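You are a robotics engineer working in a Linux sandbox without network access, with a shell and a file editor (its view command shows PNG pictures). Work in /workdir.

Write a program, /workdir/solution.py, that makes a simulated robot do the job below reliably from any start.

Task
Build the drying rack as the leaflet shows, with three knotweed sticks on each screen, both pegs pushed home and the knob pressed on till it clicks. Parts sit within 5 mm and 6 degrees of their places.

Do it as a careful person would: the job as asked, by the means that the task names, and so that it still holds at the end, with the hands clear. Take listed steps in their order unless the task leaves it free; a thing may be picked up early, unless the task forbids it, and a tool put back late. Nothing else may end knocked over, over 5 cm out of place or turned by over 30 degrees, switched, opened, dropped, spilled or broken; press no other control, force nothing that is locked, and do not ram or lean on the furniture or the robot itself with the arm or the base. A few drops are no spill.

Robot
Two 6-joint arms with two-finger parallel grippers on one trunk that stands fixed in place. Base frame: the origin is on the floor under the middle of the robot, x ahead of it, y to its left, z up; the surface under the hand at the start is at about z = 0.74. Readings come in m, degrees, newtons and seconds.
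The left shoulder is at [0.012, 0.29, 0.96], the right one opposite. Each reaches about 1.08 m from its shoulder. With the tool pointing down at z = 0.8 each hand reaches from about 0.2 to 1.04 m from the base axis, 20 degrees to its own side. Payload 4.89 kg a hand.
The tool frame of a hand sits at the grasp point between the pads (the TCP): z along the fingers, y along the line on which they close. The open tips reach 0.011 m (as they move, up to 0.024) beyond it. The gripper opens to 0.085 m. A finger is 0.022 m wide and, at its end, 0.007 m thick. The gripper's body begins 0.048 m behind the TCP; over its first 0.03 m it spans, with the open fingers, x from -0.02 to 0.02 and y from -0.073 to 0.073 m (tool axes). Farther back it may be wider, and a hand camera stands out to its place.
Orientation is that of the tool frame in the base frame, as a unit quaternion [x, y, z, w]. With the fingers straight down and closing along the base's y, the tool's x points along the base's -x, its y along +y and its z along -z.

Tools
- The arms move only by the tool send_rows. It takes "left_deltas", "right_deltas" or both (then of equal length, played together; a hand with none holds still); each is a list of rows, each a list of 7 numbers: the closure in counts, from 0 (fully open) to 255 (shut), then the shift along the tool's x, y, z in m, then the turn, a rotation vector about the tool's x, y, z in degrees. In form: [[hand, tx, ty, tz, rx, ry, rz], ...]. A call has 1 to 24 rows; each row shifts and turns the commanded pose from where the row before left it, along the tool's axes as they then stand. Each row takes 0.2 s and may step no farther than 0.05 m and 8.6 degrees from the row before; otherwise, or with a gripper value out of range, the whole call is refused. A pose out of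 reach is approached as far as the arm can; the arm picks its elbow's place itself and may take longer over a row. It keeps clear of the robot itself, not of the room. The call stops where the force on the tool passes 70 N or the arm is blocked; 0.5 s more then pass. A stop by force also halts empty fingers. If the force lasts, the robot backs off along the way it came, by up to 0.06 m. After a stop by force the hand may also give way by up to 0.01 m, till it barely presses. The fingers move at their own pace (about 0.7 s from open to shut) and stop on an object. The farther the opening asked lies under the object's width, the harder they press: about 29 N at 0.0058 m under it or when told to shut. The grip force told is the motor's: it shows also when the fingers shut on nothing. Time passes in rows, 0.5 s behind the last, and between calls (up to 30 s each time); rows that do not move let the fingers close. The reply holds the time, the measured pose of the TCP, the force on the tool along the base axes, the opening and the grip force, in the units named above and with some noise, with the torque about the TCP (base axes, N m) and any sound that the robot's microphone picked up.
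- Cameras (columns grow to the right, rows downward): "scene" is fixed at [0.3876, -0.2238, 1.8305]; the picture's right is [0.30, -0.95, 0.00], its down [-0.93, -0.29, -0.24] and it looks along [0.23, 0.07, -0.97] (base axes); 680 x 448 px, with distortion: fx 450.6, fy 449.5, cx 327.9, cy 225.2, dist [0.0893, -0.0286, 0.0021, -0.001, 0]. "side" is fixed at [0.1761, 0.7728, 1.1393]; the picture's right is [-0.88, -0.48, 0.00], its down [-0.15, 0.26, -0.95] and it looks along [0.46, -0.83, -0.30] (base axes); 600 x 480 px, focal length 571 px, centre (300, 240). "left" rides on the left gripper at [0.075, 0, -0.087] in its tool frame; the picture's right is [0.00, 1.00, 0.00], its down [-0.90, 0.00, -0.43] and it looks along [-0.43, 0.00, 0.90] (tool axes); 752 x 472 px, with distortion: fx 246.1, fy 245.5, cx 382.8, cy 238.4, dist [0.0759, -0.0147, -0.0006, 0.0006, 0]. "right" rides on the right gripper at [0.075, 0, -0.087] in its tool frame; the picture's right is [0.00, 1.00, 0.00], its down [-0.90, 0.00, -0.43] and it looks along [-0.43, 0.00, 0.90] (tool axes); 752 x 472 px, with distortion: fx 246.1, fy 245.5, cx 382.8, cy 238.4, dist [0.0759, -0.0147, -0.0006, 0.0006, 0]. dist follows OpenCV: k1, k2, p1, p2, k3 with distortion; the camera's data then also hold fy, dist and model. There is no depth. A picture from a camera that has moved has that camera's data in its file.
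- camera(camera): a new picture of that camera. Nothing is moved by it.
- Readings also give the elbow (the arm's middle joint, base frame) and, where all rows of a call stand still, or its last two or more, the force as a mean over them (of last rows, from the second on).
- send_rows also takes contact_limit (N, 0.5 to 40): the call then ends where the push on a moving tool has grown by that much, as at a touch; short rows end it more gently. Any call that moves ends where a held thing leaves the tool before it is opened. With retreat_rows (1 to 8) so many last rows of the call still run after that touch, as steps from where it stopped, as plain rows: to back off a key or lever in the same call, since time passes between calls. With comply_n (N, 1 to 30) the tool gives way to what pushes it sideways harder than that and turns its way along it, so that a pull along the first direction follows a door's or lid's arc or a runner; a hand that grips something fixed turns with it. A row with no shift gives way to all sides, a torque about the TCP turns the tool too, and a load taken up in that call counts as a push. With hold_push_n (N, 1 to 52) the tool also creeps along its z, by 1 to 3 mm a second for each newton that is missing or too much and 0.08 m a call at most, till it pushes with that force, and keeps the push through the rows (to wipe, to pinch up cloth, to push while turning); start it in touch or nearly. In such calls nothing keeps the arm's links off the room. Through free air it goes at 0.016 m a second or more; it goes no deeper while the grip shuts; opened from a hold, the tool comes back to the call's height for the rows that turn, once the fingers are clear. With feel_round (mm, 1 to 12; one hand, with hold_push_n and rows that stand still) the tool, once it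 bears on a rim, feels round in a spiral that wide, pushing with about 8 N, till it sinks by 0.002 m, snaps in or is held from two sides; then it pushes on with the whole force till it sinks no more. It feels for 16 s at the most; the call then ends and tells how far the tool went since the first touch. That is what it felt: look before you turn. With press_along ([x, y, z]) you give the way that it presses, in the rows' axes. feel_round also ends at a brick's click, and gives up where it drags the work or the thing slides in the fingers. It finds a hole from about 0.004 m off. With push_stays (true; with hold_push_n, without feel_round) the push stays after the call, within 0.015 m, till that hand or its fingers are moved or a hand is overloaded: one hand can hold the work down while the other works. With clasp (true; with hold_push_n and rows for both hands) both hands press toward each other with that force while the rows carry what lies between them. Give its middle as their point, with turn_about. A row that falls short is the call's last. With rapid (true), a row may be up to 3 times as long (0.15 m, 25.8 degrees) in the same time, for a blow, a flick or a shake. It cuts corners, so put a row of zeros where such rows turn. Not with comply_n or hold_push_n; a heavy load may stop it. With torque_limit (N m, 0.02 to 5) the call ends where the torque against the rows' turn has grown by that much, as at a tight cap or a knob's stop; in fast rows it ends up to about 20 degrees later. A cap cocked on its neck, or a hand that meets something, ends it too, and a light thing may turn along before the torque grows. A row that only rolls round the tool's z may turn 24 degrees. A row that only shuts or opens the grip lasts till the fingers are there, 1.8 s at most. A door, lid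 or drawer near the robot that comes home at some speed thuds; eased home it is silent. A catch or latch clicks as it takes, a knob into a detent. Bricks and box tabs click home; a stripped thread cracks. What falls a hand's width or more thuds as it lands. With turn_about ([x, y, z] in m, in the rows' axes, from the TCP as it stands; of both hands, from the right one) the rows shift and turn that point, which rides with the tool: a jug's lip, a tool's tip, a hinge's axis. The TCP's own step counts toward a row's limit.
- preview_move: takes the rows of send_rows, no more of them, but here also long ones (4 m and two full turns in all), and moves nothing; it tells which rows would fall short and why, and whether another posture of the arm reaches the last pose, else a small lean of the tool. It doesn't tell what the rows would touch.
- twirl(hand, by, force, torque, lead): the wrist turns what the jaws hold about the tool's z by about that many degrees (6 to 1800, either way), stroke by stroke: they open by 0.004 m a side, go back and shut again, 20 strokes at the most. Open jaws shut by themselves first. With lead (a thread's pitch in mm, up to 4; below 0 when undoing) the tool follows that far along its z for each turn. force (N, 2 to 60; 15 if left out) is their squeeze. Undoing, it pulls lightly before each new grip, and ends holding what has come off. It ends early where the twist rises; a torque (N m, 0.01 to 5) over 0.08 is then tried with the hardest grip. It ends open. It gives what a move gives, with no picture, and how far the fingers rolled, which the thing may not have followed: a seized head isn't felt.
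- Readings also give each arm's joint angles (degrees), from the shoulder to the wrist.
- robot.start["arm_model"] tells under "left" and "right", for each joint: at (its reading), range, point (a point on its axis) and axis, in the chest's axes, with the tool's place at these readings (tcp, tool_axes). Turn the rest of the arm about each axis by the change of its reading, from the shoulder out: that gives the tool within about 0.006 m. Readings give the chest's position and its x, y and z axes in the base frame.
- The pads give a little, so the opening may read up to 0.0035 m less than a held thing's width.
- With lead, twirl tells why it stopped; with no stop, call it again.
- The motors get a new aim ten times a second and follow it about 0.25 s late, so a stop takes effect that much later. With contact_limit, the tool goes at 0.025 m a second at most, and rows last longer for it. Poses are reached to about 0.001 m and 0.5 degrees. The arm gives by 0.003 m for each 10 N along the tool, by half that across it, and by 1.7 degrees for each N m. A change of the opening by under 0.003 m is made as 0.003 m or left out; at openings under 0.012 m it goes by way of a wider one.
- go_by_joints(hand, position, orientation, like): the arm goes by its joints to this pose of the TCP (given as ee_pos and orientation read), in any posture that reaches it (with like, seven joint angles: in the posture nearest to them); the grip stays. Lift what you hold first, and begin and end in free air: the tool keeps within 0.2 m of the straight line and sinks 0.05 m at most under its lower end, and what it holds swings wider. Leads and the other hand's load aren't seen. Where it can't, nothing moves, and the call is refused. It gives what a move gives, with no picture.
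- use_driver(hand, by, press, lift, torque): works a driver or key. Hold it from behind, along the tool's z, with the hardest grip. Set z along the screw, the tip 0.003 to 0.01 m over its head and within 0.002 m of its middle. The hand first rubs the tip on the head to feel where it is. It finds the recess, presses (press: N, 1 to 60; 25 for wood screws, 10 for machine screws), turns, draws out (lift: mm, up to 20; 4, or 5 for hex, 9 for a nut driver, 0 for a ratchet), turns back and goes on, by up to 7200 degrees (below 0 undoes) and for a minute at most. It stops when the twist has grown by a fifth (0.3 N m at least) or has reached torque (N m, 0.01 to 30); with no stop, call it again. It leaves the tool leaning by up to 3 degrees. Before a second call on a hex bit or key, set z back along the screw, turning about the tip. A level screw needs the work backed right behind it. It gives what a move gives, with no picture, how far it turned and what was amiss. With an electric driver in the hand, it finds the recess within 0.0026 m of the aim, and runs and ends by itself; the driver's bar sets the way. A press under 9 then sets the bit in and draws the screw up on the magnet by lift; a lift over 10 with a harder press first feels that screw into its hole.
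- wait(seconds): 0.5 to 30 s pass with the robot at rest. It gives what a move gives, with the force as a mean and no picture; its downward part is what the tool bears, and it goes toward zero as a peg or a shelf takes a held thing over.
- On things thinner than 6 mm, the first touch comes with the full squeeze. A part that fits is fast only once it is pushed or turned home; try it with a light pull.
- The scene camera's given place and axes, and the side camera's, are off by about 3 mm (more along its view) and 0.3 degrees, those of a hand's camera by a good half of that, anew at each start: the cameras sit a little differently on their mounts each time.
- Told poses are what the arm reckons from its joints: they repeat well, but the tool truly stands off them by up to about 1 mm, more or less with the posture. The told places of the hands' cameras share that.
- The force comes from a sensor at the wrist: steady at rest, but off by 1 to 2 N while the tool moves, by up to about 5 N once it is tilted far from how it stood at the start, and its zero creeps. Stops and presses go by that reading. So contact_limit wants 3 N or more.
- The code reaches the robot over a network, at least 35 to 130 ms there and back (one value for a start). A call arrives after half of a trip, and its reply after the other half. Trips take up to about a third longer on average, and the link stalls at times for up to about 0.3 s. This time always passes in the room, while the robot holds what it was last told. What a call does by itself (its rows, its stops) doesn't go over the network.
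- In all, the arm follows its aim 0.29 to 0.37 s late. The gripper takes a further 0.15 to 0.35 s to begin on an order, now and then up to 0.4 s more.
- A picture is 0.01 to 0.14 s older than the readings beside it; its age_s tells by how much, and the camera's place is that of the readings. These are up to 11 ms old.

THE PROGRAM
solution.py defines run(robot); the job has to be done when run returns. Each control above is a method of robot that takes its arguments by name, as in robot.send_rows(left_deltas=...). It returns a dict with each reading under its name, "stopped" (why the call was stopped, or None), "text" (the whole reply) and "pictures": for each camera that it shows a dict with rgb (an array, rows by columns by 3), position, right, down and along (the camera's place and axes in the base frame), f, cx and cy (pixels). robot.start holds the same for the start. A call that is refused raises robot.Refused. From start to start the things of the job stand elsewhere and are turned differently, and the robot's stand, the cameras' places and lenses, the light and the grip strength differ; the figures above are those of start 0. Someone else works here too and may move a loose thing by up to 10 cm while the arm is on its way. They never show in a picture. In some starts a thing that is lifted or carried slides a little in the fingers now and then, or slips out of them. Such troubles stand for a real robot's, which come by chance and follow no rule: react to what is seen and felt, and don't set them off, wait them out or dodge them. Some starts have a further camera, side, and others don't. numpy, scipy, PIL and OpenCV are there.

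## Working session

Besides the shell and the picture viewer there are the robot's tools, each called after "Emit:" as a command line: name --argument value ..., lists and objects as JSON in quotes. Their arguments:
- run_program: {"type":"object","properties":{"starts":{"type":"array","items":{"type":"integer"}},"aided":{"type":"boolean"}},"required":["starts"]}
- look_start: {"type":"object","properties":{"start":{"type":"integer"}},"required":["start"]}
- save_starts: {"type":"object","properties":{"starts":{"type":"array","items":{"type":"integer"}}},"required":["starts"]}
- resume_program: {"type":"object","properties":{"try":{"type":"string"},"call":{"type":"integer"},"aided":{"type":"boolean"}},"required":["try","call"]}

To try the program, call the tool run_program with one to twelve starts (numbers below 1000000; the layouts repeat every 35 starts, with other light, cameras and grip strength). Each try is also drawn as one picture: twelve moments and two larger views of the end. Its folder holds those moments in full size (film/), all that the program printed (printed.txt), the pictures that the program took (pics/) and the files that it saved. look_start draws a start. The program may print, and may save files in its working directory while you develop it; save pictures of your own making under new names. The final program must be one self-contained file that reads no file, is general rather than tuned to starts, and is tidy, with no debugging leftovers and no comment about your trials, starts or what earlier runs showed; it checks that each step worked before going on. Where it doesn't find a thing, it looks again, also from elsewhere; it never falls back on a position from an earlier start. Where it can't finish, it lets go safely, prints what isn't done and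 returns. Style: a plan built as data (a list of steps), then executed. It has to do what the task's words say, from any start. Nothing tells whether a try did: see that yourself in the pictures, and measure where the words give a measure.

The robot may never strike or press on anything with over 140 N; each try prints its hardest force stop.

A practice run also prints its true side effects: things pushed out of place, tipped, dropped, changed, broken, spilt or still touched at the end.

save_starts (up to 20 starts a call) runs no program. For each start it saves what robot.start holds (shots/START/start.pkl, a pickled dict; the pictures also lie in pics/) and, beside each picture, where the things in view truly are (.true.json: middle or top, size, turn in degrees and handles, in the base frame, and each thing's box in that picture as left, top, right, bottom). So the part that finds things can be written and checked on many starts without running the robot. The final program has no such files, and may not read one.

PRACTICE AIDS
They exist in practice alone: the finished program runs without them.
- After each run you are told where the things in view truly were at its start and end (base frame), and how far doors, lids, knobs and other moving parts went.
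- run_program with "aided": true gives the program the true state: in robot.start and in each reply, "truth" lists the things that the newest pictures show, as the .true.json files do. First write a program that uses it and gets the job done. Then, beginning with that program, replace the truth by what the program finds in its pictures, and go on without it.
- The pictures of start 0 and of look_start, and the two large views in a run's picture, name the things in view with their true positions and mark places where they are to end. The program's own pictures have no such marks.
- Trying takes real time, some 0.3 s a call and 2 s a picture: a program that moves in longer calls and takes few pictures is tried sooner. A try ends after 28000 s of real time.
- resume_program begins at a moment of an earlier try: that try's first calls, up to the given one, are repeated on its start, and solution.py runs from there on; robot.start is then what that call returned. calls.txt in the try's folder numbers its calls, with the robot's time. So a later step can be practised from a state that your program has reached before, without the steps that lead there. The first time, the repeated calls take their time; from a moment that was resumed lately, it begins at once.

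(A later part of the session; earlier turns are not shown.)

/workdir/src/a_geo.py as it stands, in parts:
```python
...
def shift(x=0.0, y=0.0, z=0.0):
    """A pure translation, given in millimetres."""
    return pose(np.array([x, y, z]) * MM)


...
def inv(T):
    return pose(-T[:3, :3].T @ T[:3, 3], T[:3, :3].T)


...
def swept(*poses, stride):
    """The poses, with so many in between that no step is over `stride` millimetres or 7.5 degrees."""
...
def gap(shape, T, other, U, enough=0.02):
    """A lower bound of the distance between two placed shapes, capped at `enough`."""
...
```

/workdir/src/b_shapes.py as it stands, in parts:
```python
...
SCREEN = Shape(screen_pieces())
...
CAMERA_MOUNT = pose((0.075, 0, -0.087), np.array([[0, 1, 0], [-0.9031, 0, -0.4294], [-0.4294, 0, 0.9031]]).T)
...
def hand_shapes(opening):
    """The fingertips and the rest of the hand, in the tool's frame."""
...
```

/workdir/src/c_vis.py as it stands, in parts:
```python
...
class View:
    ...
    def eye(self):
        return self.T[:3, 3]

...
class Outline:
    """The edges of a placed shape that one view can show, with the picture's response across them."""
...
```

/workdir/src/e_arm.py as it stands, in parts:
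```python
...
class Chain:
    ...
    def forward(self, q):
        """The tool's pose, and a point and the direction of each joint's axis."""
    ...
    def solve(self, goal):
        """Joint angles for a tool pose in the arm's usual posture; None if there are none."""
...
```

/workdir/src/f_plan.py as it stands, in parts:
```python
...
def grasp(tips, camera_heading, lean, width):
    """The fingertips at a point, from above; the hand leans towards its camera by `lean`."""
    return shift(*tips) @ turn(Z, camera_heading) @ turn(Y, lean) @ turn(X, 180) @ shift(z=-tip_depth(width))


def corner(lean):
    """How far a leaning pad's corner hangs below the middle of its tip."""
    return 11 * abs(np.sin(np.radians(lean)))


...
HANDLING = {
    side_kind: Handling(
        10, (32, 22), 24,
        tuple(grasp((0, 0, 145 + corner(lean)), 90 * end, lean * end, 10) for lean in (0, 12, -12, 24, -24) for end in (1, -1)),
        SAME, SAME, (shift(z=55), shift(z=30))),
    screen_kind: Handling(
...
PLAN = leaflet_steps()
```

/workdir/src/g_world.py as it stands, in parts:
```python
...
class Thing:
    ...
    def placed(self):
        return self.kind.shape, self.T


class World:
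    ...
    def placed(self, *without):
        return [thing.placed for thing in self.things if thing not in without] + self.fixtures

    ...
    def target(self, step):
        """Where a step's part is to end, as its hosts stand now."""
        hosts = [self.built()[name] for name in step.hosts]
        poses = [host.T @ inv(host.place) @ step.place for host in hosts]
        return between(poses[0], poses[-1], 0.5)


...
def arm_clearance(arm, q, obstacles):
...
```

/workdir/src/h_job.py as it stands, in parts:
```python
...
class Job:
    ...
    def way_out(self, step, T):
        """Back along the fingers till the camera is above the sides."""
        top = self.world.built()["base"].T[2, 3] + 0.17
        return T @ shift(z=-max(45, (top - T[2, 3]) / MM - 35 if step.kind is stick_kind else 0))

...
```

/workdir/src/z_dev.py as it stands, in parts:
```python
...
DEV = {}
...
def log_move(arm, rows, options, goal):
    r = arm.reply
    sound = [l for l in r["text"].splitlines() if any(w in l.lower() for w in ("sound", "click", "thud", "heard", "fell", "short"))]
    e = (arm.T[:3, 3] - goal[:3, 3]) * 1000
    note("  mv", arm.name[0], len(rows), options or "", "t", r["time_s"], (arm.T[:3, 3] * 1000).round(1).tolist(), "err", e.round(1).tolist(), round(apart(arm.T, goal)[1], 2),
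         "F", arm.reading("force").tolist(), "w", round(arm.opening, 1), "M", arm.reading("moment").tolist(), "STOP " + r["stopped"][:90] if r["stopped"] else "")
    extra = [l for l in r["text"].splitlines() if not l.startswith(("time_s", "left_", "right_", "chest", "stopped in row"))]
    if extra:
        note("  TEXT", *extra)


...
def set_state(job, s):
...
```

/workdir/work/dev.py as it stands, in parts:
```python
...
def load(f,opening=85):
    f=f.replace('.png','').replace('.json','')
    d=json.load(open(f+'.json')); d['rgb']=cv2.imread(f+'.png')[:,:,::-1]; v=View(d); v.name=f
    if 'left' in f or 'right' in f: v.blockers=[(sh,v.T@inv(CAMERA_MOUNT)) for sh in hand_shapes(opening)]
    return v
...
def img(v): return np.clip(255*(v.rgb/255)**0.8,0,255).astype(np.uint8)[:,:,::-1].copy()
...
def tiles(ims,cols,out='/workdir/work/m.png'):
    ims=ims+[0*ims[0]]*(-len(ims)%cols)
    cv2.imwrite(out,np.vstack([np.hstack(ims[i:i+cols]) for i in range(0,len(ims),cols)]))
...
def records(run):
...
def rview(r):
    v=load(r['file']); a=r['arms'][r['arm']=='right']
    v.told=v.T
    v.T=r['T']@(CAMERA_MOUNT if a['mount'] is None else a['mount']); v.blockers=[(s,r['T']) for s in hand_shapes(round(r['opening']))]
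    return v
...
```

```bash
cd /workdir && grep -vE "pic |mv . 24" runs/014_start0/log.txt | cut -c1-190
```

```text
[16] STEP first side cpu 0 real 1
[16] choice right wanted 1.4 grasp 0 spin/opening (0, 32) seat 0
[17]   mv r 1  t 31.2 [440.4, -180.0, 1080.0] err [-0.1, 0.3, -0.1] 0.0 F [0.4, 0.3, 0.2] w 31.9 M [-0.03, 0.03, 0.03] 
[17]   TEXT right joints allow a turn about the tool's z of: [160.0, -190.0]
[18]   TEXT right joints allow a turn about the tool's z of: [20.0, -320.0]
[19]   mv r 3  t 38.1 [584.9, -439.9, 993.6] err [-0.5, -0.3, -0.1] 0.24 F [-0.3, 0.2, 0.2] w 31.9 M [-0.04, -0.03, 0.02] 
[19]   TEXT right joints allow a turn about the tool's z of: [10.0, -330.0]
[20] sight side e0.63 c0.76 n171 at [584.4, -440.3, 773.2] h-89.8 d[-0.2, -0.4, -1.0] r[0.1, -0.3, 0.4]
[21]   mv r 1  t 39.2 [584.1, -440.0, 964.8] err [-0.1, 0.4, 0.1] 0.2 F [0.2, -0.3, 0.7] w 31.9 M [0.03, 0.02, 0.05] 
[21]   TEXT right joints allow a turn about the tool's z of: [10.0, -330.0]
[22]   mv r 1 {'contact_limit': 6} t 40.9 [584.1, -440.2, 942.7] err [-0.1, 0.2, -0.0] 0.25 F [0.3, 0.1, 0.4] w 31.9 M [-0.01, 0.04, 0.03] 
[22]   TEXT right joints allow a turn about the tool's z of: [10.0, -330.0]
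[23]   mv r 1  t 42.2 [583.9, -440.2, 942.7] err [-0.3, 0.1, -0.0] 0.41 F [0.2, 0.1, 0.6] w 10.1 M [-0.05, 0.02, 0.02] 
[23]   TEXT right joints allow a turn about the tool's z of: [10.0, -330.0]
[24]   mv r 2  t 43.4 [584.1, -440.4, 993.0] err [0.2, -0.2, 0.3] 0.11 F [0.0, -0.1, -0.8] w 10.1 M [0.01, -0.01, 0.0] 
[24]   TEXT right joints allow a turn about the tool's z of: [10.0, -330.0]
[25]   TEXT right joints allow a turn about the tool's z of: [70.0, -270.0]
[26]   TEXT right joints allow a turn about the tool's z of: [160.0, -190.0]
[27]   TEXT right joints allow a turn about the tool's z of: [240.0, -100.0]
[28]   TEXT right joints allow a turn about the tool's z of: [320.0, -20.0]
[29]   mv r 1  t 66.9 [747.8, 11.7, 996.9] err [-0.5, 0.1, 1.0] 0.18 F [-0.5, 0.1, 0.1] w 10.1 M [0.0, -0.09, 0.02] 
[29]   TEXT right joints allow a turn about the tool's z of: [320.0, -20.0]
[30] load ['e0.59 c0.73 n133 at [747.0, 12.0, 827.7] h-95.9 d[-0.1, 0.2, 0.3] r[0.1, 0.3, -0.0]', 'e0.60 c0.73 n133 at [747.2, 12.0, 827.8] h-95.9 d[0.0, 0.2, 0.4] r[0.1, 0.2, -0.0]']
[30] rack e0.80 c0.00 n193 at [741.6, -54.1, 771.8] h-95.6 d[1.0, -0.1, 0.5] r[-0.0, -0.0, 0.1]
[30] sight base e0.80 c0.85 n193 at [741.6, -54.1, 772.0] h-95.6 d[-0.0, 0.0, 0.1] r[0.0, -0.0, 0.0]
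[31]   mv r 1  t 68.1 [747.5, 11.8, 971.3] err [-0.7, 0.2, -0.0] 0.4 F [0.0, 0.1, -0.2] w 10.1 M [0.01, -0.01, 0.03] 
[31]   TEXT right joints allow a turn about the tool's z of: [320.0, -20.0]
[32] load ['e0.57 c0.74 n132 at [746.8, 12.4, 802.0] h-95.3 d[-0.3, 0.0, -0.0] r[0.0, 0.1, 0.0]', 'e0.58 c0.74 n133 at [747.1, 12.4, 802.1] h-95.3 d[-0.0, 0.0, 0.1] r[0.0, 0.0, 0.0]']
[32] rack e0.73 c0.00 n194 at [741.3, -53.8, 771.7] h-95.6 d[-0.3, 0.2, -0.2] r[0.0, -0.0, 0.1]
[32] sight base e0.73 c0.82 n194 at [741.2, -53.9, 771.7] h-95.6 d[-0.0, -0.0, -0.0] r[0.0, -0.0, 0.0]
[33]   mv r 1  t 69.3 [747.6, 11.9, 971.4] err [0.0, 0.2, 0.2] 0.37 F [-0.1, 0.1, -0.1] w 10.1 M [-0.01, -0.01, 0.02] 
[33]   TEXT right joints allow a turn about the tool's z of: [320.0, -20.0]
[34]   mv r 5 {'contact_limit': 6.0} t 71.8 [747.6, 11.6, 941.3] err [0.1, -0.1, 0.1] 0.33 F [-0.7, -0.5, -0.2] w 10.1 M [0.06, -0.11, 0.02] 
[34]   TEXT right joints allow a turn about the tool's z of: [320.0, -20.0]
[34] seated [ 0.1  0.1 -0.1  0.3 -3.5  4.5]
[35] load ['e0.53 c0.77 n130 at [747.6, 11.8, 772.1] h-95.7 d[0.4, -0.4, 0.0] r[-0.1, -0.1, 0.1]', 'e0.53 c0.77 n130 at [747.6, 11.8, 772.1] h-95.7 d[0.4, -0.4, 0.0] r[-0.1, -0.1, 0.1]']
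[35] rack e0.79 c0.00 n195 at [741.2, -54.1, 771.6] h-95.7 d[-0.1, -0.2, -0.2] r[-0.0, -0.0, -0.1]
[35] sight base e0.79 c0.77 n195 at [741.1, -54.1, 771.5] h-95.7 d[-0.0, -0.0, -0.0] r[-0.0, -0.0, -0.0]
[35] INSEAT first side [ 0.3 -0.   0.4 -1.7 -1.7 -0.7]
[36]   mv r 1  t 73.4 [747.6, 11.6, 941.4] err [0.1, -0.1, 0.2] 0.21 F [-0.3, -0.4, 0.4] w 23.5 M [0.06, -0.06, 0.02] 
[36]   TEXT right joints allow a turn about the tool's z of: [320.0, -20.0]
[37]   mv r 2  t 74.5 [747.5, 11.7, 986.0] err [-0.1, 0.2, -0.4] 0.0 F [0.2, 0.2, 0.2] w 23.5 M [-0.03, 0.02, -0.02] 
[37]   TEXT right joints allow a turn about the tool's z of: [320.0, -20.0]
[38] rack e0.79 c0.00 n195 at [741.0, -53.8, 771.7] h-95.8 d[-0.1, 0.2, 0.1] r[0.0, 0.0, -0.2]
[38] sight side e0.56 c0.68 n169 at [746.9, 11.6, 770.8] h-95.5 d[-0.8, -0.6, -1.0] r[-0.3, -0.2, 0.3]
[38] check True 1.4 0.5
[38] STEP second side cpu 1 real 80
[38] choice right wanted 1.4 grasp 0 spin/opening (0, 32) seat 0
[39]   mv r 1  t 76.1 [747.5, 11.8, 986.4] err [-0.1, 0.2, 0.1] 0.0 F [0.4, 0.3, -0.1] w 31.7 M [-0.06, 0.05, -0.01] 
[39]   TEXT right joints allow a turn about the tool's z of: [320.0, -20.0]
[40]   TEXT right joints allow a turn about the tool's z of: [210.0, -140.0]
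[41]   mv r 4  t 83.3 [735.3, -440.4, 993.5] err [0.4, -0.2, -0.4] 0.34 F [0.0, 0.0, -0.1] w 31.7 M [-0.02, 0.0, 0.02] 
[41]   TEXT right joints allow a turn about the tool's z of: [180.0, -160.0]
[42] sight side e0.68 c0.90 n167 at [735.4, -440.8, 773.5] h90.0 d[0.2, -0.7, -1.0] r[-0.2, -0.1, -0.4]
[43]   mv r 1  t 84.4 [735.7, -440.4, 964.6] err [0.9, -0.3, -0.3] 0.34 F [0.2, 0.3, 0.8] w 31.7 M [-0.05, 0.01, 0.02] 
[43]   TEXT right joints allow a turn about the tool's z of: [180.0, -160.0]
[44]   mv r 1 {'contact_limit': 6} t 86.1 [735.0, -440.5, 942.6] err [0.2, -0.3, -0.3] 0.25 F [-0.7, 0.1, 0.7] w 31.7 M [-0.03, -0.09, 0.03] 
[44]   TEXT right joints allow a turn about the tool's z of: [180.0, -160.0]
[45]   mv r 1  t 87.7 [734.9, -440.6, 942.5] err [0.0, -0.3, -0.3] 0.35 F [-0.2, 0.3, 0.5] w 10.1 M [-0.05, 0.0, 0.04] 
[45]   TEXT right joints allow a turn about the tool's z of: [180.0, -160.0]
[46]   mv r 2  t 88.8 [734.6, -440.4, 992.1] err [-0.3, 0.2, -0.4] 0.0 F [0.2, -0.4, -0.8] w 10.1 M [0.06, 0.03, 0.0] 
[46]   TEXT right joints allow a turn about the tool's z of: [180.0, -160.0]
[47]   mv r 10  t 91.8 [733.8, -120.3, 996.3] err [-1.0, 0.3, 0.3] 0.34 F [0.1, -0.4, -0.7] w 10.1 M [0.07, 0.02, 0.0] 
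[47]   TEXT right joints allow a turn about the tool's z of: [150.0, -190.0]
[48] load ['e0.52 c0.92 n133 at [732.0, -118.8, 827.5] h84.5 d[-0.8, 0.4, 0.7] r[0.2, 0.4, 0.1]', 'e0.52 c0.92 n133 at [732.0, -118.8, 827.6] h84.5 d[-0.8, 0.4, 0.8] r[0.2, 0.4, 0.1]']
[48] rack e0.55 c0.00 n580 at [747.6, 12.5, 771.4] h-95.5 d[0.7, 0.8, 0.6] r[0.0, 0.2, 0.0]
[48] sight base e0.70 c0.95 n120 at [741.7, -53.9, 772.2] h-95.7 d[-0.0, -0.9, -0.1] r[0.0, -0.0, 0.1]
[49]   mv r 1  t 93.0 [735.4, -121.1, 971.2] err [-0.3, -0.4, 0.5] 0.4 F [0.2, 0.2, -0.4] w 10.1 M [-0.04, 0.02, 0.03] 
[49]   TEXT right joints allow a turn about the tool's z of: [150.0, -190.0]
[50] load ['e0.53 c0.92 n133 at [735.9, -120.4, 802.3] h84.4 d[-0.0, 0.0, -0.1] r[0.0, -0.0, -0.0]', 'e0.53 c0.92 n133 at [735.9, -120.3, 802.3] h84.4 d[-0.0, 0.0, -0.1] r[0.0, -0.0, -0.0]']
[50] rack e0.59 c0.00 n583 at [748.0, 12.4, 771.5] h-95.4 d[0.4, -0.1, 0.0] r[0.0, -0.0, 0.0]
[50] sight base e0.79 c0.95 n121 at [742.1, -54.2, 772.0] h-95.7 d[-0.0, -0.2, -0.2] r[-0.0, -0.0, 0.0]
[51]   mv r 1  t 94.3 [735.4, -121.1, 971.1] err [-0.6, -0.0, 0.5] 0.34 F [-0.2, 0.0, -0.4] w 10.1 M [-0.02, -0.03, 0.03] 
[51]   TEXT right joints allow a turn about the tool's z of: [150.0, -190.0]
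[52]   mv r 5 {'contact_limit': 6.0} t 96.7 [736.1, -120.4, 941.2] err [0.2, 0.5, 0.6] 0.34 F [-0.1, 0.4, -0.7] w 10.1 M [-0.02, -0.01, 0.03] 
[52]   TEXT right joints allow a turn about the tool's z of: [150.0, -190.0]
[52] seated [-0.2  0.5 -0.6  3.6  4.3 -1.8]
[53] load ['e0.51 c0.92 n133 at [734.9, -120.2, 772.3] h84.4 d[-0.0, 0.0, -0.0] r[-0.0, 0.0, 0.0]', 'e0.51 c0.92 n133 at [734.9, -120.2, 772.2] h84.4 d[-0.0, 0.0, -0.1] r[0.0, 0.0, 0.0]']
[53] rack e0.60 c0.00 n585 at [747.8, 12.5, 771.4] h-95.4 d[-0.1, 0.1, -0.1] r[-0.0, 0.0, 0.0]
[53] sight base e0.82 c0.93 n121 at [742.0, -54.2, 771.6] h-95.6 d[-0.0, -0.1, -0.3] r[-0.0, -0.0, -0.0]
[53] INSEAT second side [-0.   0.6  1.   4.4  3.5  1.2]
[54]   mv r 1  t 98.3 [736.1, -120.4, 941.2] err [0.1, 0.3, 0.4] 0.22 F [0.1, -0.3, -0.1] w 23.5 M [0.02, 0.02, 0.03] 
[54]   TEXT right joints allow a turn about the tool's z of: [150.0, -190.0]
[55]   mv r 2  t 99.5 [735.7, -120.4, 986.4] err [-0.5, -0.1, 0.2] 0.16 F [-0.1, -0.1, 0.4] w 23.5 M [0.01, -0.02, 0.01] 
[55]   TEXT right joints allow a turn about the tool's z of: [150.0, -190.0]
[56] rack e0.58 c0.00 n581 at [747.9, 12.8, 771.4] h-95.3 d[0.1, 0.3, 0.0] r[0.0, -0.1, 0.1]
[56] sight side e0.53 c0.81 n167 at [735.0, -119.7, 770.9] h84.5 d[-0.7, 0.2, -0.3] r[-0.2, -0.1, 0.0]
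[56] check True 0.8 0.2
[56] STEP bottom screen cpu 2 real 122
[56] choice left wanted 1.4 grasp 0 spin/opening (0, 32) seat 0
[57]   mv l 1  t 101.5 [360.0, 619.9, 1099.5] err [0.0, 0.0, 0.0] 0.0 F [-0.4, 0.1, 0.3] w 31.9 M [0.0, -0.06, 0.03] 
[57]   TEXT left joints allow a turn about the tool's z of: [120.0, -230.0]
[58]   TEXT right joints allow a turn about the tool's z of: [220.0, -120.0]
[59]   mv r 2  t 108.2 [360.1, -700.1, 1099.3] err [0.1, -0.1, -0.7] 0.28 F [0.3, 0.3, 0.4] w 23.5 M [-0.06, 0.03, 0.02] 
[59]   TEXT right joints allow a turn about the tool's z of: [230.0, -110.0]
[60]   TEXT left joints allow a turn about the tool's z of: [180.0, -170.0]
[61]   TEXT left joints allow a turn about the tool's z of: [330.0, -10.0]
[62]   mv l 7  t 122.0 [594.1, 41.4, 825.8] err [0.3, 1.1, -1.2] 0.56 F [0.5, 0.4, -1.2] w 31.9 M [0.0, 0.09, 0.01] 
[62]   TEXT left joints allow a turn about the tool's z of: [320.0, -30.0]
[63] sight screen e0.57 c0.64 n218 at [549.4, 122.3, 747.8] h28.2 d[-0.2, 0.2, -1.0] r[-0.0, -0.1, 0.0]
[64]   mv l 1  t 123.2 [589.9, 46.5, 799.0] err [-0.1, -0.4, -0.1] 0.54 F [0.3, 1.0, -0.5] w 31.9 M [-0.1, 0.05, 0.03] 
[64]   TEXT left joints allow a turn about the tool's z of: [320.0, -30.0]
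[65]   mv l 1 {'contact_limit': 6} t 124.8 [586.9, 51.9, 778.0] err [-0.3, 0.0, 0.2] 0.56 F [0.3, 0.5, -1.2] w 31.9 M [-0.02, 0.06, 0.02] 
[65]   TEXT left joints allow a turn about the tool's z of: [320.0, -30.0]
[66]   mv l 1  t 126.3 [586.8, 51.9, 778.0] err [-0.3, 0.0, 0.1] 0.37 F [0.3, 0.2, -1.2] w 16.1 M [0.03, 0.05, 0.01] 
[66]   TEXT left joints allow a turn about the tool's z of: [320.0, -30.0]
[67]   mv l 2  t 127.5 [586.8, 51.8, 827.9] err [0.0, -0.1, -0.1] 0.14 F [0.3, 0.0, -1.9] w 16.1 M [0.03, 0.07, 0.01] 
[67]   TEXT left joints allow a turn about the tool's z of: [320.0, -30.0]
[68]   TEXT left joints allow a turn about the tool's z of: [220.0, -120.0]
[69]   mv l 7  t 135.6 [524.0, -33.0, 825.5] err [0.7, -0.2, 0.4] 0.3 F [-0.4, 0.1, -0.2] w 16.1 M [-0.01, 0.01, 0.03] 
[69]   TEXT left joints allow a turn about the tool's z of: [200.0, -140.0]
[70] load ['e0.58 c0.64 n91 at [603.7, -40.6, 795.4] h-95.5 d[-0.0, -0.2, -0.4] r[0.2, 0.5, -0.1]', 'e0.57 c0.63 n92 at [603.9, -40.6, 796.6] h-95.4 d[0.2, -0.2, 0.8] r[0.0, -0.7, -0.1]']
[70] rack e0.85 c0.00 n21 at [733.8, -119.6, 770.7] h85.2 d[-1.3, 0.1, -0.2] r[-0.0, -0.0, 0.7]
[70] sight first side e0.00 c0.00 n0 at [744.9, 13.0, 771.0] h-94.6 d[0.0, 0.0, 0.0] r[-0.0, 0.0, 0.0]
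[70] sight second side e0.00 c0.00 n0 at [733.8, -119.6, 770.7] h85.2 d[0.0, 0.0, 0.0] r[0.0, 0.0, 0.0]
[71]   mv l 1  t 136.9 [543.0, -37.4, 821.8] err [0.4, -0.3, -0.4] 0.28 F [-0.5, 0.0, -0.1] w 16.1 M [-0.01, 0.0, 0.02] 
[71]   TEXT left joints allow a turn about the tool's z of: [200.0, -140.0]
[72] load ['e0.59 c0.63 n91 at [622.8, -44.3, 791.8] h-94.8 d[-0.0, -0.0, -0.0] r[0.0, 0.0, -0.0]', 'e0.59 c0.63 n91 at [622.8, -44.3, 791.8] h-94.8 d[-0.0, -0.0, -0.1] r[-0.0, 0.0, -0.0]']
[72] rack e0.82 c0.00 n21 at [733.8, -119.6, 770.8] h84.9 d[0.1, 0.0, 0.1] r[0.0, -0.0, -0.3]
[72] sight first side e0.00 c0.00 n0 at [745.6, 13.0, 771.2] h-94.9 d[0.0, 0.0, 0.0] r[-0.0, 0.0, 0.0]
[72] sight second side e0.00 c0.00 n0 at [733.8, -119.6, 770.8] h84.9 d[0.0, 0.0, 0.0] r[0.0, 0.0, 0.0]
[73]   mv l 1  t 138.2 [542.4, -36.0, 822.0] err [-0.6, 0.2, -0.3] 0.28 F [-0.1, 0.3, 0.0] w 16.1 M [-0.05, 0.05, 0.0] 
[73]   TEXT left joints allow a turn about the tool's z of: [200.0, -140.0]
[74]   mv l 8 {'contact_limit': 6.0} t 144.2 [660.5, -46.3, 816.5] err [-0.1, 0.1, 0.3] 0.37 F [-0.3, -0.4, 1.4] w 16.1 M [0.02, -0.04, 0.04] 
[74]   TEXT left joints allow a turn about the tool's z of: [200.0, -150.0]
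[74] seated [-0.   0.1 -0.3 -1.7 -5.5 -2.8]
[75] load ['e0.61 c0.59 n91 at [740.4, -53.0, 787.4] h-94.8 d[-0.2, 0.1, 0.1] r[-0.1, -0.0, 0.0]', 'e0.60 c0.59 n91 at [740.4, -52.9, 787.4] h-94.8 d[-0.2, 0.1, 0.1] r[-0.1, -0.0, 0.0]']
[75] rack e0.55 c0.00 n153 at [735.9, -119.7, 770.4] h84.9 d[2.0, -0.1, -0.4] r[0.0, -0.1, 0.0]
[75] sight first side e0.38 c0.68 n14 at [747.8, 12.6, 770.9] h-94.8 d[0.1, -0.2, 0.0] r[-0.0, -0.0, 0.1]
[75] sight second side e0.55 c0.89 n14 at [736.1, -119.9, 770.6] h85.0 d[0.2, -0.1, 0.2] r[-0.0, 0.0, 0.0]
[75] INSEAT bottom screen [-0.5 -2.3  1.5  5.2 -0.9  2.7]
[76]   mv l 1  t 145.9 [660.7, -46.2, 815.7] err [0.2, 0.2, -0.6] 0.12 F [-0.7, 0.0, 0.5] w 25.2 M [-0.02, -0.05, 0.03] 
[76]   TEXT left joints allow a turn about the tool's z of: [200.0, -150.0]
[77]   mv l 2  t 147.1 [648.8, -45.5, 859.0] err [0.2, -0.3, -0.0] 0.11 F [-0.3, 0.1, -0.3] w 25.2 M [-0.03, -0.02, 0.02] 
[77]   TEXT left joints allow a turn about the tool's z of: [200.0, -150.0]
[78] rack e0.57 c0.00 n226 at [735.9, -120.0, 770.9] h84.7 d[-0.2, -0.1, 0.3] r[-0.0, 0.0, -0.3]
[78] sight screen e0.51 c0.60 n182 at [740.8, -52.9, 786.9] h-94.8 d[-2.1, 0.9, 0.8] r[-0.1, 0.1, 0.4]
[78] check True 2.4 0.4
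[78] STEP front stick on the bottom screen cpu 4 real 190
[78] choice right wanted 1.4 grasp 9 spin/opening (0, 21) seat 19
[79]   mv r 1  t 164.6 [359.7, -700.1, 1099.5] err [-0.3, -0.1, -0.3] 0.17 F [-0.2, -0.2, 0.7] w 20.4 M [0.02, -0.02, 0.0] 
[79]   TEXT right joints allow a turn about the tool's z of: [230.0, -110.0]
[80]   TEXT left joints allow a turn about the tool's z of: [160.0, -180.0]
[81]   TEXT left joints allow a turn about the tool's z of: [100.0, -240.0]
[82]   mv l 3  t 177.3 [360.6, 619.8, 1099.9] err [0.6, -0.2, -0.1] 0.16 F [-0.2, 0.8, 0.0] w 25.2 M [-0.12, -0.02, 0.02] 
[82]   TEXT left joints allow a turn about the tool's z of: [120.0, -230.0]
[83]   mv r 23  t 182.8 [533.2, -253.2, 827.3] err [0.2, -0.8, -1.2] 0.56 F [0.1, 0.1, 0.5] w 20.4 M [0.0, 0.02, -0.01] 
[83]   TEXT right joints allow a turn about the tool's z of: [80.0, -270.0]
[84] sight stick e0.71 c0.90 n98 at [535.6, -255.9, 755.8] h90.1 d[1.3, -1.4, -0.9] r[0.5, -0.0, 0.3]
[85]   mv r 1  t 183.9 [535.0, -255.0, 798.7] err [0.2, -0.8, -1.0] 0.43 F [0.6, 0.9, 0.6] w 20.4 M [-0.12, 0.08, 0.03] 
[85]   TEXT right joints allow a turn about the tool's z of: [80.0, -260.0]
[86]   mv r 1 {'contact_limit': 6} t 185.5 [535.3, -254.5, 777.2] err [0.1, -0.4, -0.5] 0.32 F [0.4, 0.0, -0.2] w 20.4 M [0.0, 0.06, 0.02] 
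[86]   TEXT right joints allow a turn about the tool's z of: [80.0, -260.0]
[87]   mv r 1  t 187.5 [535.3, -254.5, 777.2] err [0.1, -0.3, -0.3] 0.37 F [0.6, 0.2, 0.0] w 15.1 M [-0.05, 0.1, 0.02] 
[87]   TEXT right joints allow a turn about the tool's z of: [80.0, -260.0]
[88]   mv r 2  t 188.6 [535.1, -255.0, 827.3] err [-0.2, -0.5, 0.1] 0.0 F [0.4, 0.0, 0.2] w 15.1 M [0.0, 0.06, 0.0] 
[88]   TEXT right joints allow a turn about the tool's z of: [80.0, -260.0]
[89]   mv r 13  t 192.3 [711.0, -48.3, 968.5] err [0.7, -0.2, -0.3] 0.13 F [-0.4, -0.8, 0.2] w 15.1 M [0.1, -0.06, 0.01] 
[89]   TEXT right joints allow a turn about the tool's z of: [60.0, -290.0]
[90] load ['e0.53 c0.73 n68 at [710.7, -50.3, 946.1] h85.2 d[-0.0, 0.0, -0.5] r[-1.7, 0.1, -0.0]', 'e0.56 c0.74 n68 at [710.7, -50.6, 945.1] h85.2 d[-0.1, -0.4, -1.4] r[-2.6, 0.2, -0.0]']
[90] rack e0.55 c0.00 n351 at [734.5, -120.3, 771.6] h84.3 d[-1.4, -0.3, 0.7] r[0.0, -0.0, -0.4]
[90] sight bottom screen e0.52 c0.64 n210 at [740.3, -53.3, 787.7] h-94.9 d[0.5, 0.0, -0.0] r[0.0, -0.0, 0.3]
[91]   mv r 1  t 193.6 [710.0, -49.4, 970.6] err [0.2, -0.2, 0.5] 0.29 F [0.2, 0.4, 0.7] w 15.1 M [-0.08, 0.04, 0.01] 
[91]   TEXT right joints allow a turn about the tool's z of: [60.0, -280.0]
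[92]   mv r 8 {'contact_limit': 6.0} t 200.4 [709.9, -49.8, 829.6] err [0.2, -0.5, -0.6] 0.29 F [-0.3, -0.4, 1.0] w 15.1 M [0.05, -0.03, 0.03] 
[92]   TEXT right joints allow a turn about the tool's z of: [60.0, -280.0]
[92] seated [-0.5  0.3  0.6 -4.   1.2 -3. ]
[93] load ['e0.00 c0.00 n0 at [709.8, -51.1, 807.1] h85.3 d[0.0, 0.0, 0.0] r[0.0, 0.0, 0.0]', 'e0.00 c0.00 n0 at [709.8, -51.1, 807.1] h85.3 d[0.0, 0.0, 0.0] r[0.0, 0.0, 0.0]']
[93] rack e0.73 c0.00 n111 at [733.9, -120.3, 770.8] h84.4 d[-0.6, -0.0, -0.8] r[0.0, 0.0, 0.1]
[93] sight bottom screen e0.00 c0.00 n0 at [739.6, -53.3, 786.9] h-94.8 d[0.0, 0.0, 0.0] r[-0.0, 0.0, -0.0]
[93] INSEAT front stick on the bottom screen [    0.3     4.1     8.2    -1.7     6.6 -3141. ]
[94]   mv r 1  t 202.0 [709.7, -49.9, 829.8] err [-0.0, -0.4, -0.2] 0.19 F [-0.3, 0.0, 1.3] w 21.1 M [-0.01, -0.04, 0.03] 
[94]   TEXT right joints allow a turn about the tool's z of: [60.0, -280.0]
[95]   mv r 2  t 203.2 [710.2, -52.5, 906.3] err [0.9, -0.3, 0.1] 0.11 F [-0.6, 0.1, -0.4] w 21.1 M [-0.03, -0.08, 0.0] 
[95]   TEXT right joints allow a turn about the tool's z of: [60.0, -280.0]
[96] rack e0.51 c0.00 n261 at [734.5, -120.3, 771.6] h84.4 d[0.6, 0.0, 0.8] r[0.0, 0.1, -0.0]
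[96] sight stick e0.56 c0.92 n74 at [706.0, -49.3, 799.8] h-94.6 d[-0.4, 1.2, 0.0] r[0.2, 0.0, 0.2]
[96] check True 1.2 0.3
[96] STEP middle stick on the bottom screen cpu 21 real 264
[96] Traceback (most recent call last):
  File "solution.py", line 1434, in run
    _run(robot)
    ~~~~^^^^^^^
  File "solution.py", line 1317, in run
    job.do(step)
    ~~~~~~^^^^^^
  File "solution.py", line 1301, in do
    raise GiveUp(step.name)
<run_path>.GiveUp: middle stick on the bottom screen

[96] END cpu 188 real 431
```

```bash
cd /workdir && python - <<'E'
p='/workdir/src/z_dev.py'
s=open(p).read()
s=s.replace('"chest", "stopped in row"))]','"chest", "stopped in row")) and "joints allow" not in l]')
open(p,'w').write(s)
E
cat >> work/dev.py <<'E'
class FakeRobot:
    def __init__(s,start): s.start=start
def job_at(path):
    st=pickle.load(open(path,'rb')); job=Job(FakeRobot(st['start'])); set_state(job,st); DEV['job']=job; return job
def stepn(name): return next(s for s in PLAN if s.name.startswith(name))
E
cat > work/t2.py <<'E'
exec(open('/workdir/work/dev.py').read())
job=job_at('runs/014_start0/state_96.pkl'); step=stepn('middle stick on the bottom'); H=HANDLING[stick_kind]; arm=job.arms[1]
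for g in (0,):
  for s in range(0,14):
    way=job.way(step,H.seats[s],inv(H.grasps[g]))
    poses=[*swept(*way,stride=25)[::-1],*swept(way[-1],job.way_out(step,way[-1]),stride=25)]
    tips,body=hand_shapes(21); out=[]
    for t in job.world.things:
        a=min((gap(tips,T,*t.placed),k) for k,T in enumerate(poses)); b=min((gap(body,T,*t.placed),k) for k,T in enumerate(poses))
        if a[0]<.004: out.append(('tips',t.name,round(a[0]*1000,1),a[1]))
        if b[0]<.007: out.append(('body',t.name,round(b[0]*1000,1),b[1]))
    print(g,s,out,[round(arm_clearance(arm,q,job.world.placed())*1000) if q is not None else None for q in [arm.chain.solve(poses[0])]])
A=records('014_start0')
tiles([cv2.resize(img(rview(A[c])),None,fx=.66,fy=.66) for c in (63,70,75,78,84,90,93,96,56)],3)
E
python work/t2.py
```

```text
0 0 [('body', 'second side', -3.6, 7), ('tips', 'front stick on the bottom screen', 3.6, 7)] [-2]
0 1 [('body', 'first side', -3.2, 7), ('tips', 'front stick on the bottom screen', 3.6, 0)] [-4]
0 2 [('body', 'second side', -4.5, 0), ('tips', 'front stick on the bottom screen', 3.6, 7)] [-2]
0 3 [('body', 'first side', -4.9, 0), ('tips', 'front stick on the bottom screen', 3.8, 0)] [-4]
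0 4 [('body', 'second side', 3.5, 0), ('tips', 'bottom screen', 3.6, 7), ('tips', 'front stick on the bottom screen', 3.3, 0)] [-3]
0 5 [('body', 'first side', 4.5, 7), ('tips', 'bottom screen', 3.6, 7), ('tips', 'front stick on the bottom screen', 3.4, 0)] [-4]
0 6 [('body', 'second side', 3.2, 0), ('tips', 'bottom screen', 3.5, 7)] [-2]
0 7 [('body', 'first side', 4.6, 7), ('tips', 'bottom screen', 3.5, 7)] [-5]
0 8 [('body', 'second side', -4.5, 0)] [-2]
0 9 [('body', 'first side', -5.3, 7)] [-4]
0 10 [('body', 'second side', 3.7, 7), ('tips', 'front stick on the bottom screen', 3.6, 0)] [-3]
0 11 [('body', 'first side', 4.7, 0), ('tips', 'front stick on the bottom screen', 3.7, 0)] [-4]
0 12 [('body', 'second side', 3.1, 0)] [-2]
0 13 [('body', 'first side', 4.9, 1)] [-5]
```

View /workdir/work/m.png

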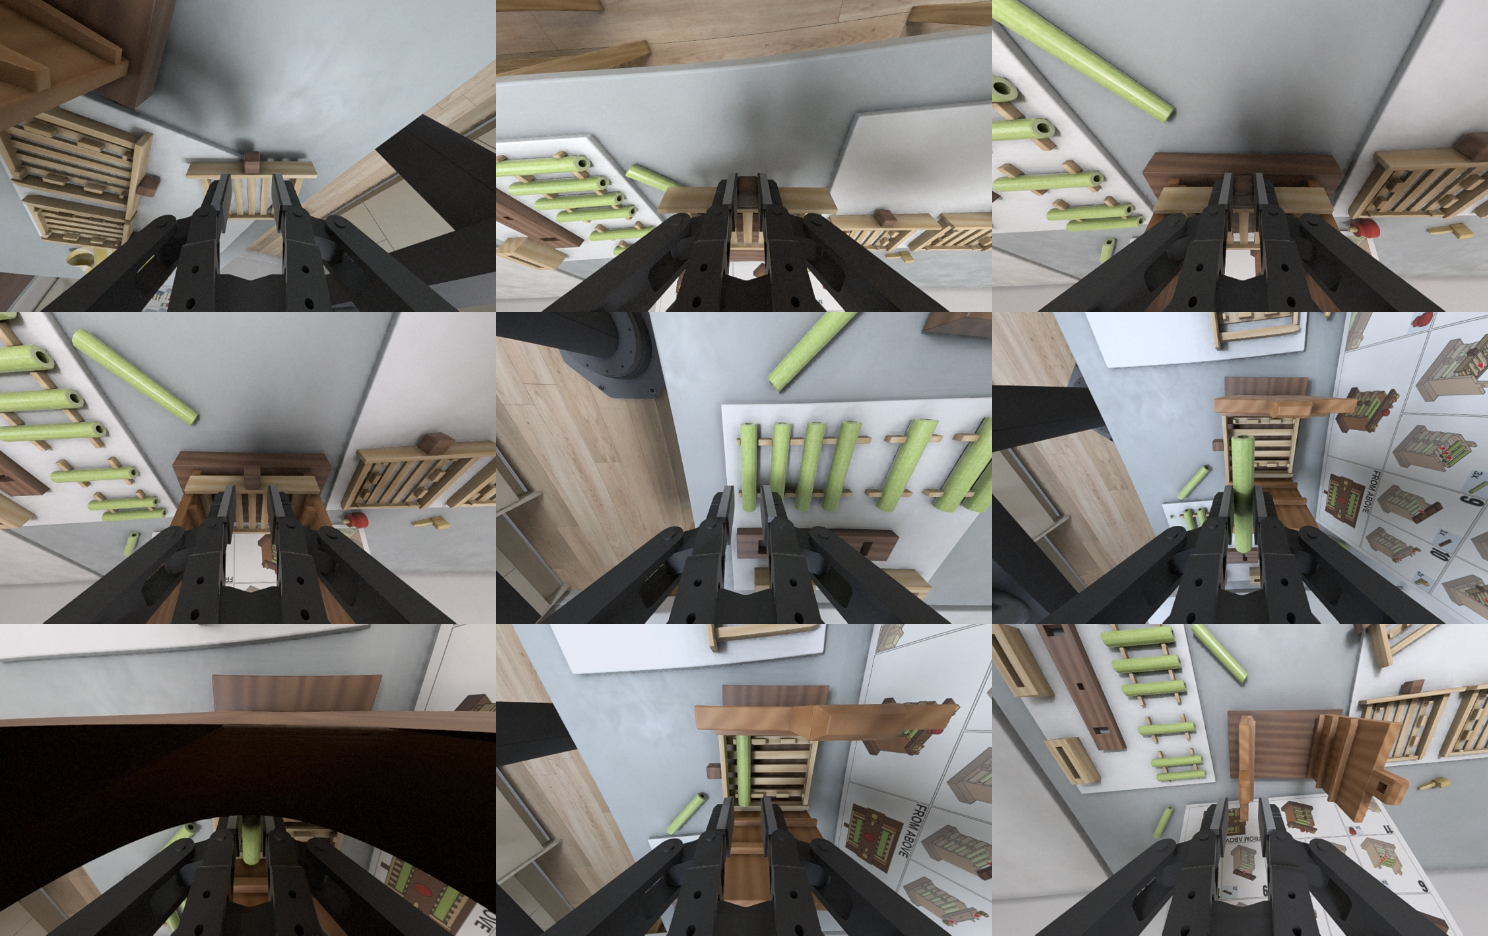

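```bash
cd /workdir && cat > work/t2.py <<'E'
exec(open('/workdir/work/dev.py').read())
job=job_at('runs/014_start0/state_96.pkl'); arm=job.arms[1]
T,P,Ax=arm.chain.forward(arm.chain.home)
print(((P-T[:3,3])*1000).round(), Ax.round(2), np.degrees(arm.chain.limits))
A=records('014_start0'); v=rview(A[70])
built=job.world.built()
for lvl in ('bottom screen','top screen'):
  step=stepn(lvl)
  for lean in (10,20,30):
    g=grasp((0, -63 - 11 * np.cos(np.radians(lean)), 2.5 + corner(lean)), 90, -lean, 15)
    for off in (shift(0,-140,8),shift(0,-118,6),np.eye(4)):
        S=job.world.target(step)@off; TT=S@g
        v.T=TT@CAMERA_MOUNT; v.blockers=[(s,TT) for s in hand_shapes(16)]
        P=[built[n].placed for n in ('base','first side','second side')]
        print(lvl,lean,off[1,3],[len(Outline(s,U,v,[(SCREEN,S)]+[p for p in P if p[1] is not U],3,saturation).local) for s,U in P], len(Outline(SCREEN,S,v,P,3,saturation).local))
E
python work/t2.py
```

```text
[[-605.  -29. -116.]
 [-581.  107. -116.]
 [-503.  -40.  296.]
 [-121. -107.  242.]
 [ -98.   18.  242.]
 [   0.    0.  142.]] [[ 0.    0.    1.  ]
 [ 0.17  0.98  0.  ]
 [ 0.17  0.98  0.  ]
 [-0.17 -0.98  0.  ]
 [-0.98  0.17 -0.  ]
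 [ 0.   -0.   -1.  ]] [[-164.  164.]
 [ -89.  106.]
 [   8.  158.]
 [ -60.  267.]
 [-164.  164.]
 [-169.  169.]]
bottom screen 10 -0.14 [0, 0, 0] 410
bottom screen 10 -0.11800000000000001 [31, 0, 0] 410
bottom screen 10 0.0 [0, 148, 148] 393
bottom screen 20 -0.14 [33, 0, 0] 482
bottom screen 20 -0.11800000000000001 [70, 2, 2] 482
bottom screen 20 0.0 [0, 143, 149] 472
bottom screen 30 -0.14 [62, 33, 36] 495
bottom screen 30 -0.11800000000000001 [84, 36, 36] 495
bottom screen 30 0.0 [58, 152, 158] 492
top screen 10 -0.14 [55, 7, 7] 410
top screen 10 -0.11800000000000001 [56, 28, 28] 410
top screen 10 0.0 [29, 142, 136] 397
top screen 20 -0.14 [51, 10, 11] 482
top screen 20 -0.11800000000000001 [52, 22, 22] 482
top screen 20 0.0 [29, 144, 151] 472
top screen 30 -0.14 [48, 98, 98] 495
top screen 30 -0.11800000000000001 [79, 109, 107] 495
top screen 30 0.0 [63, 141, 148] 493
```

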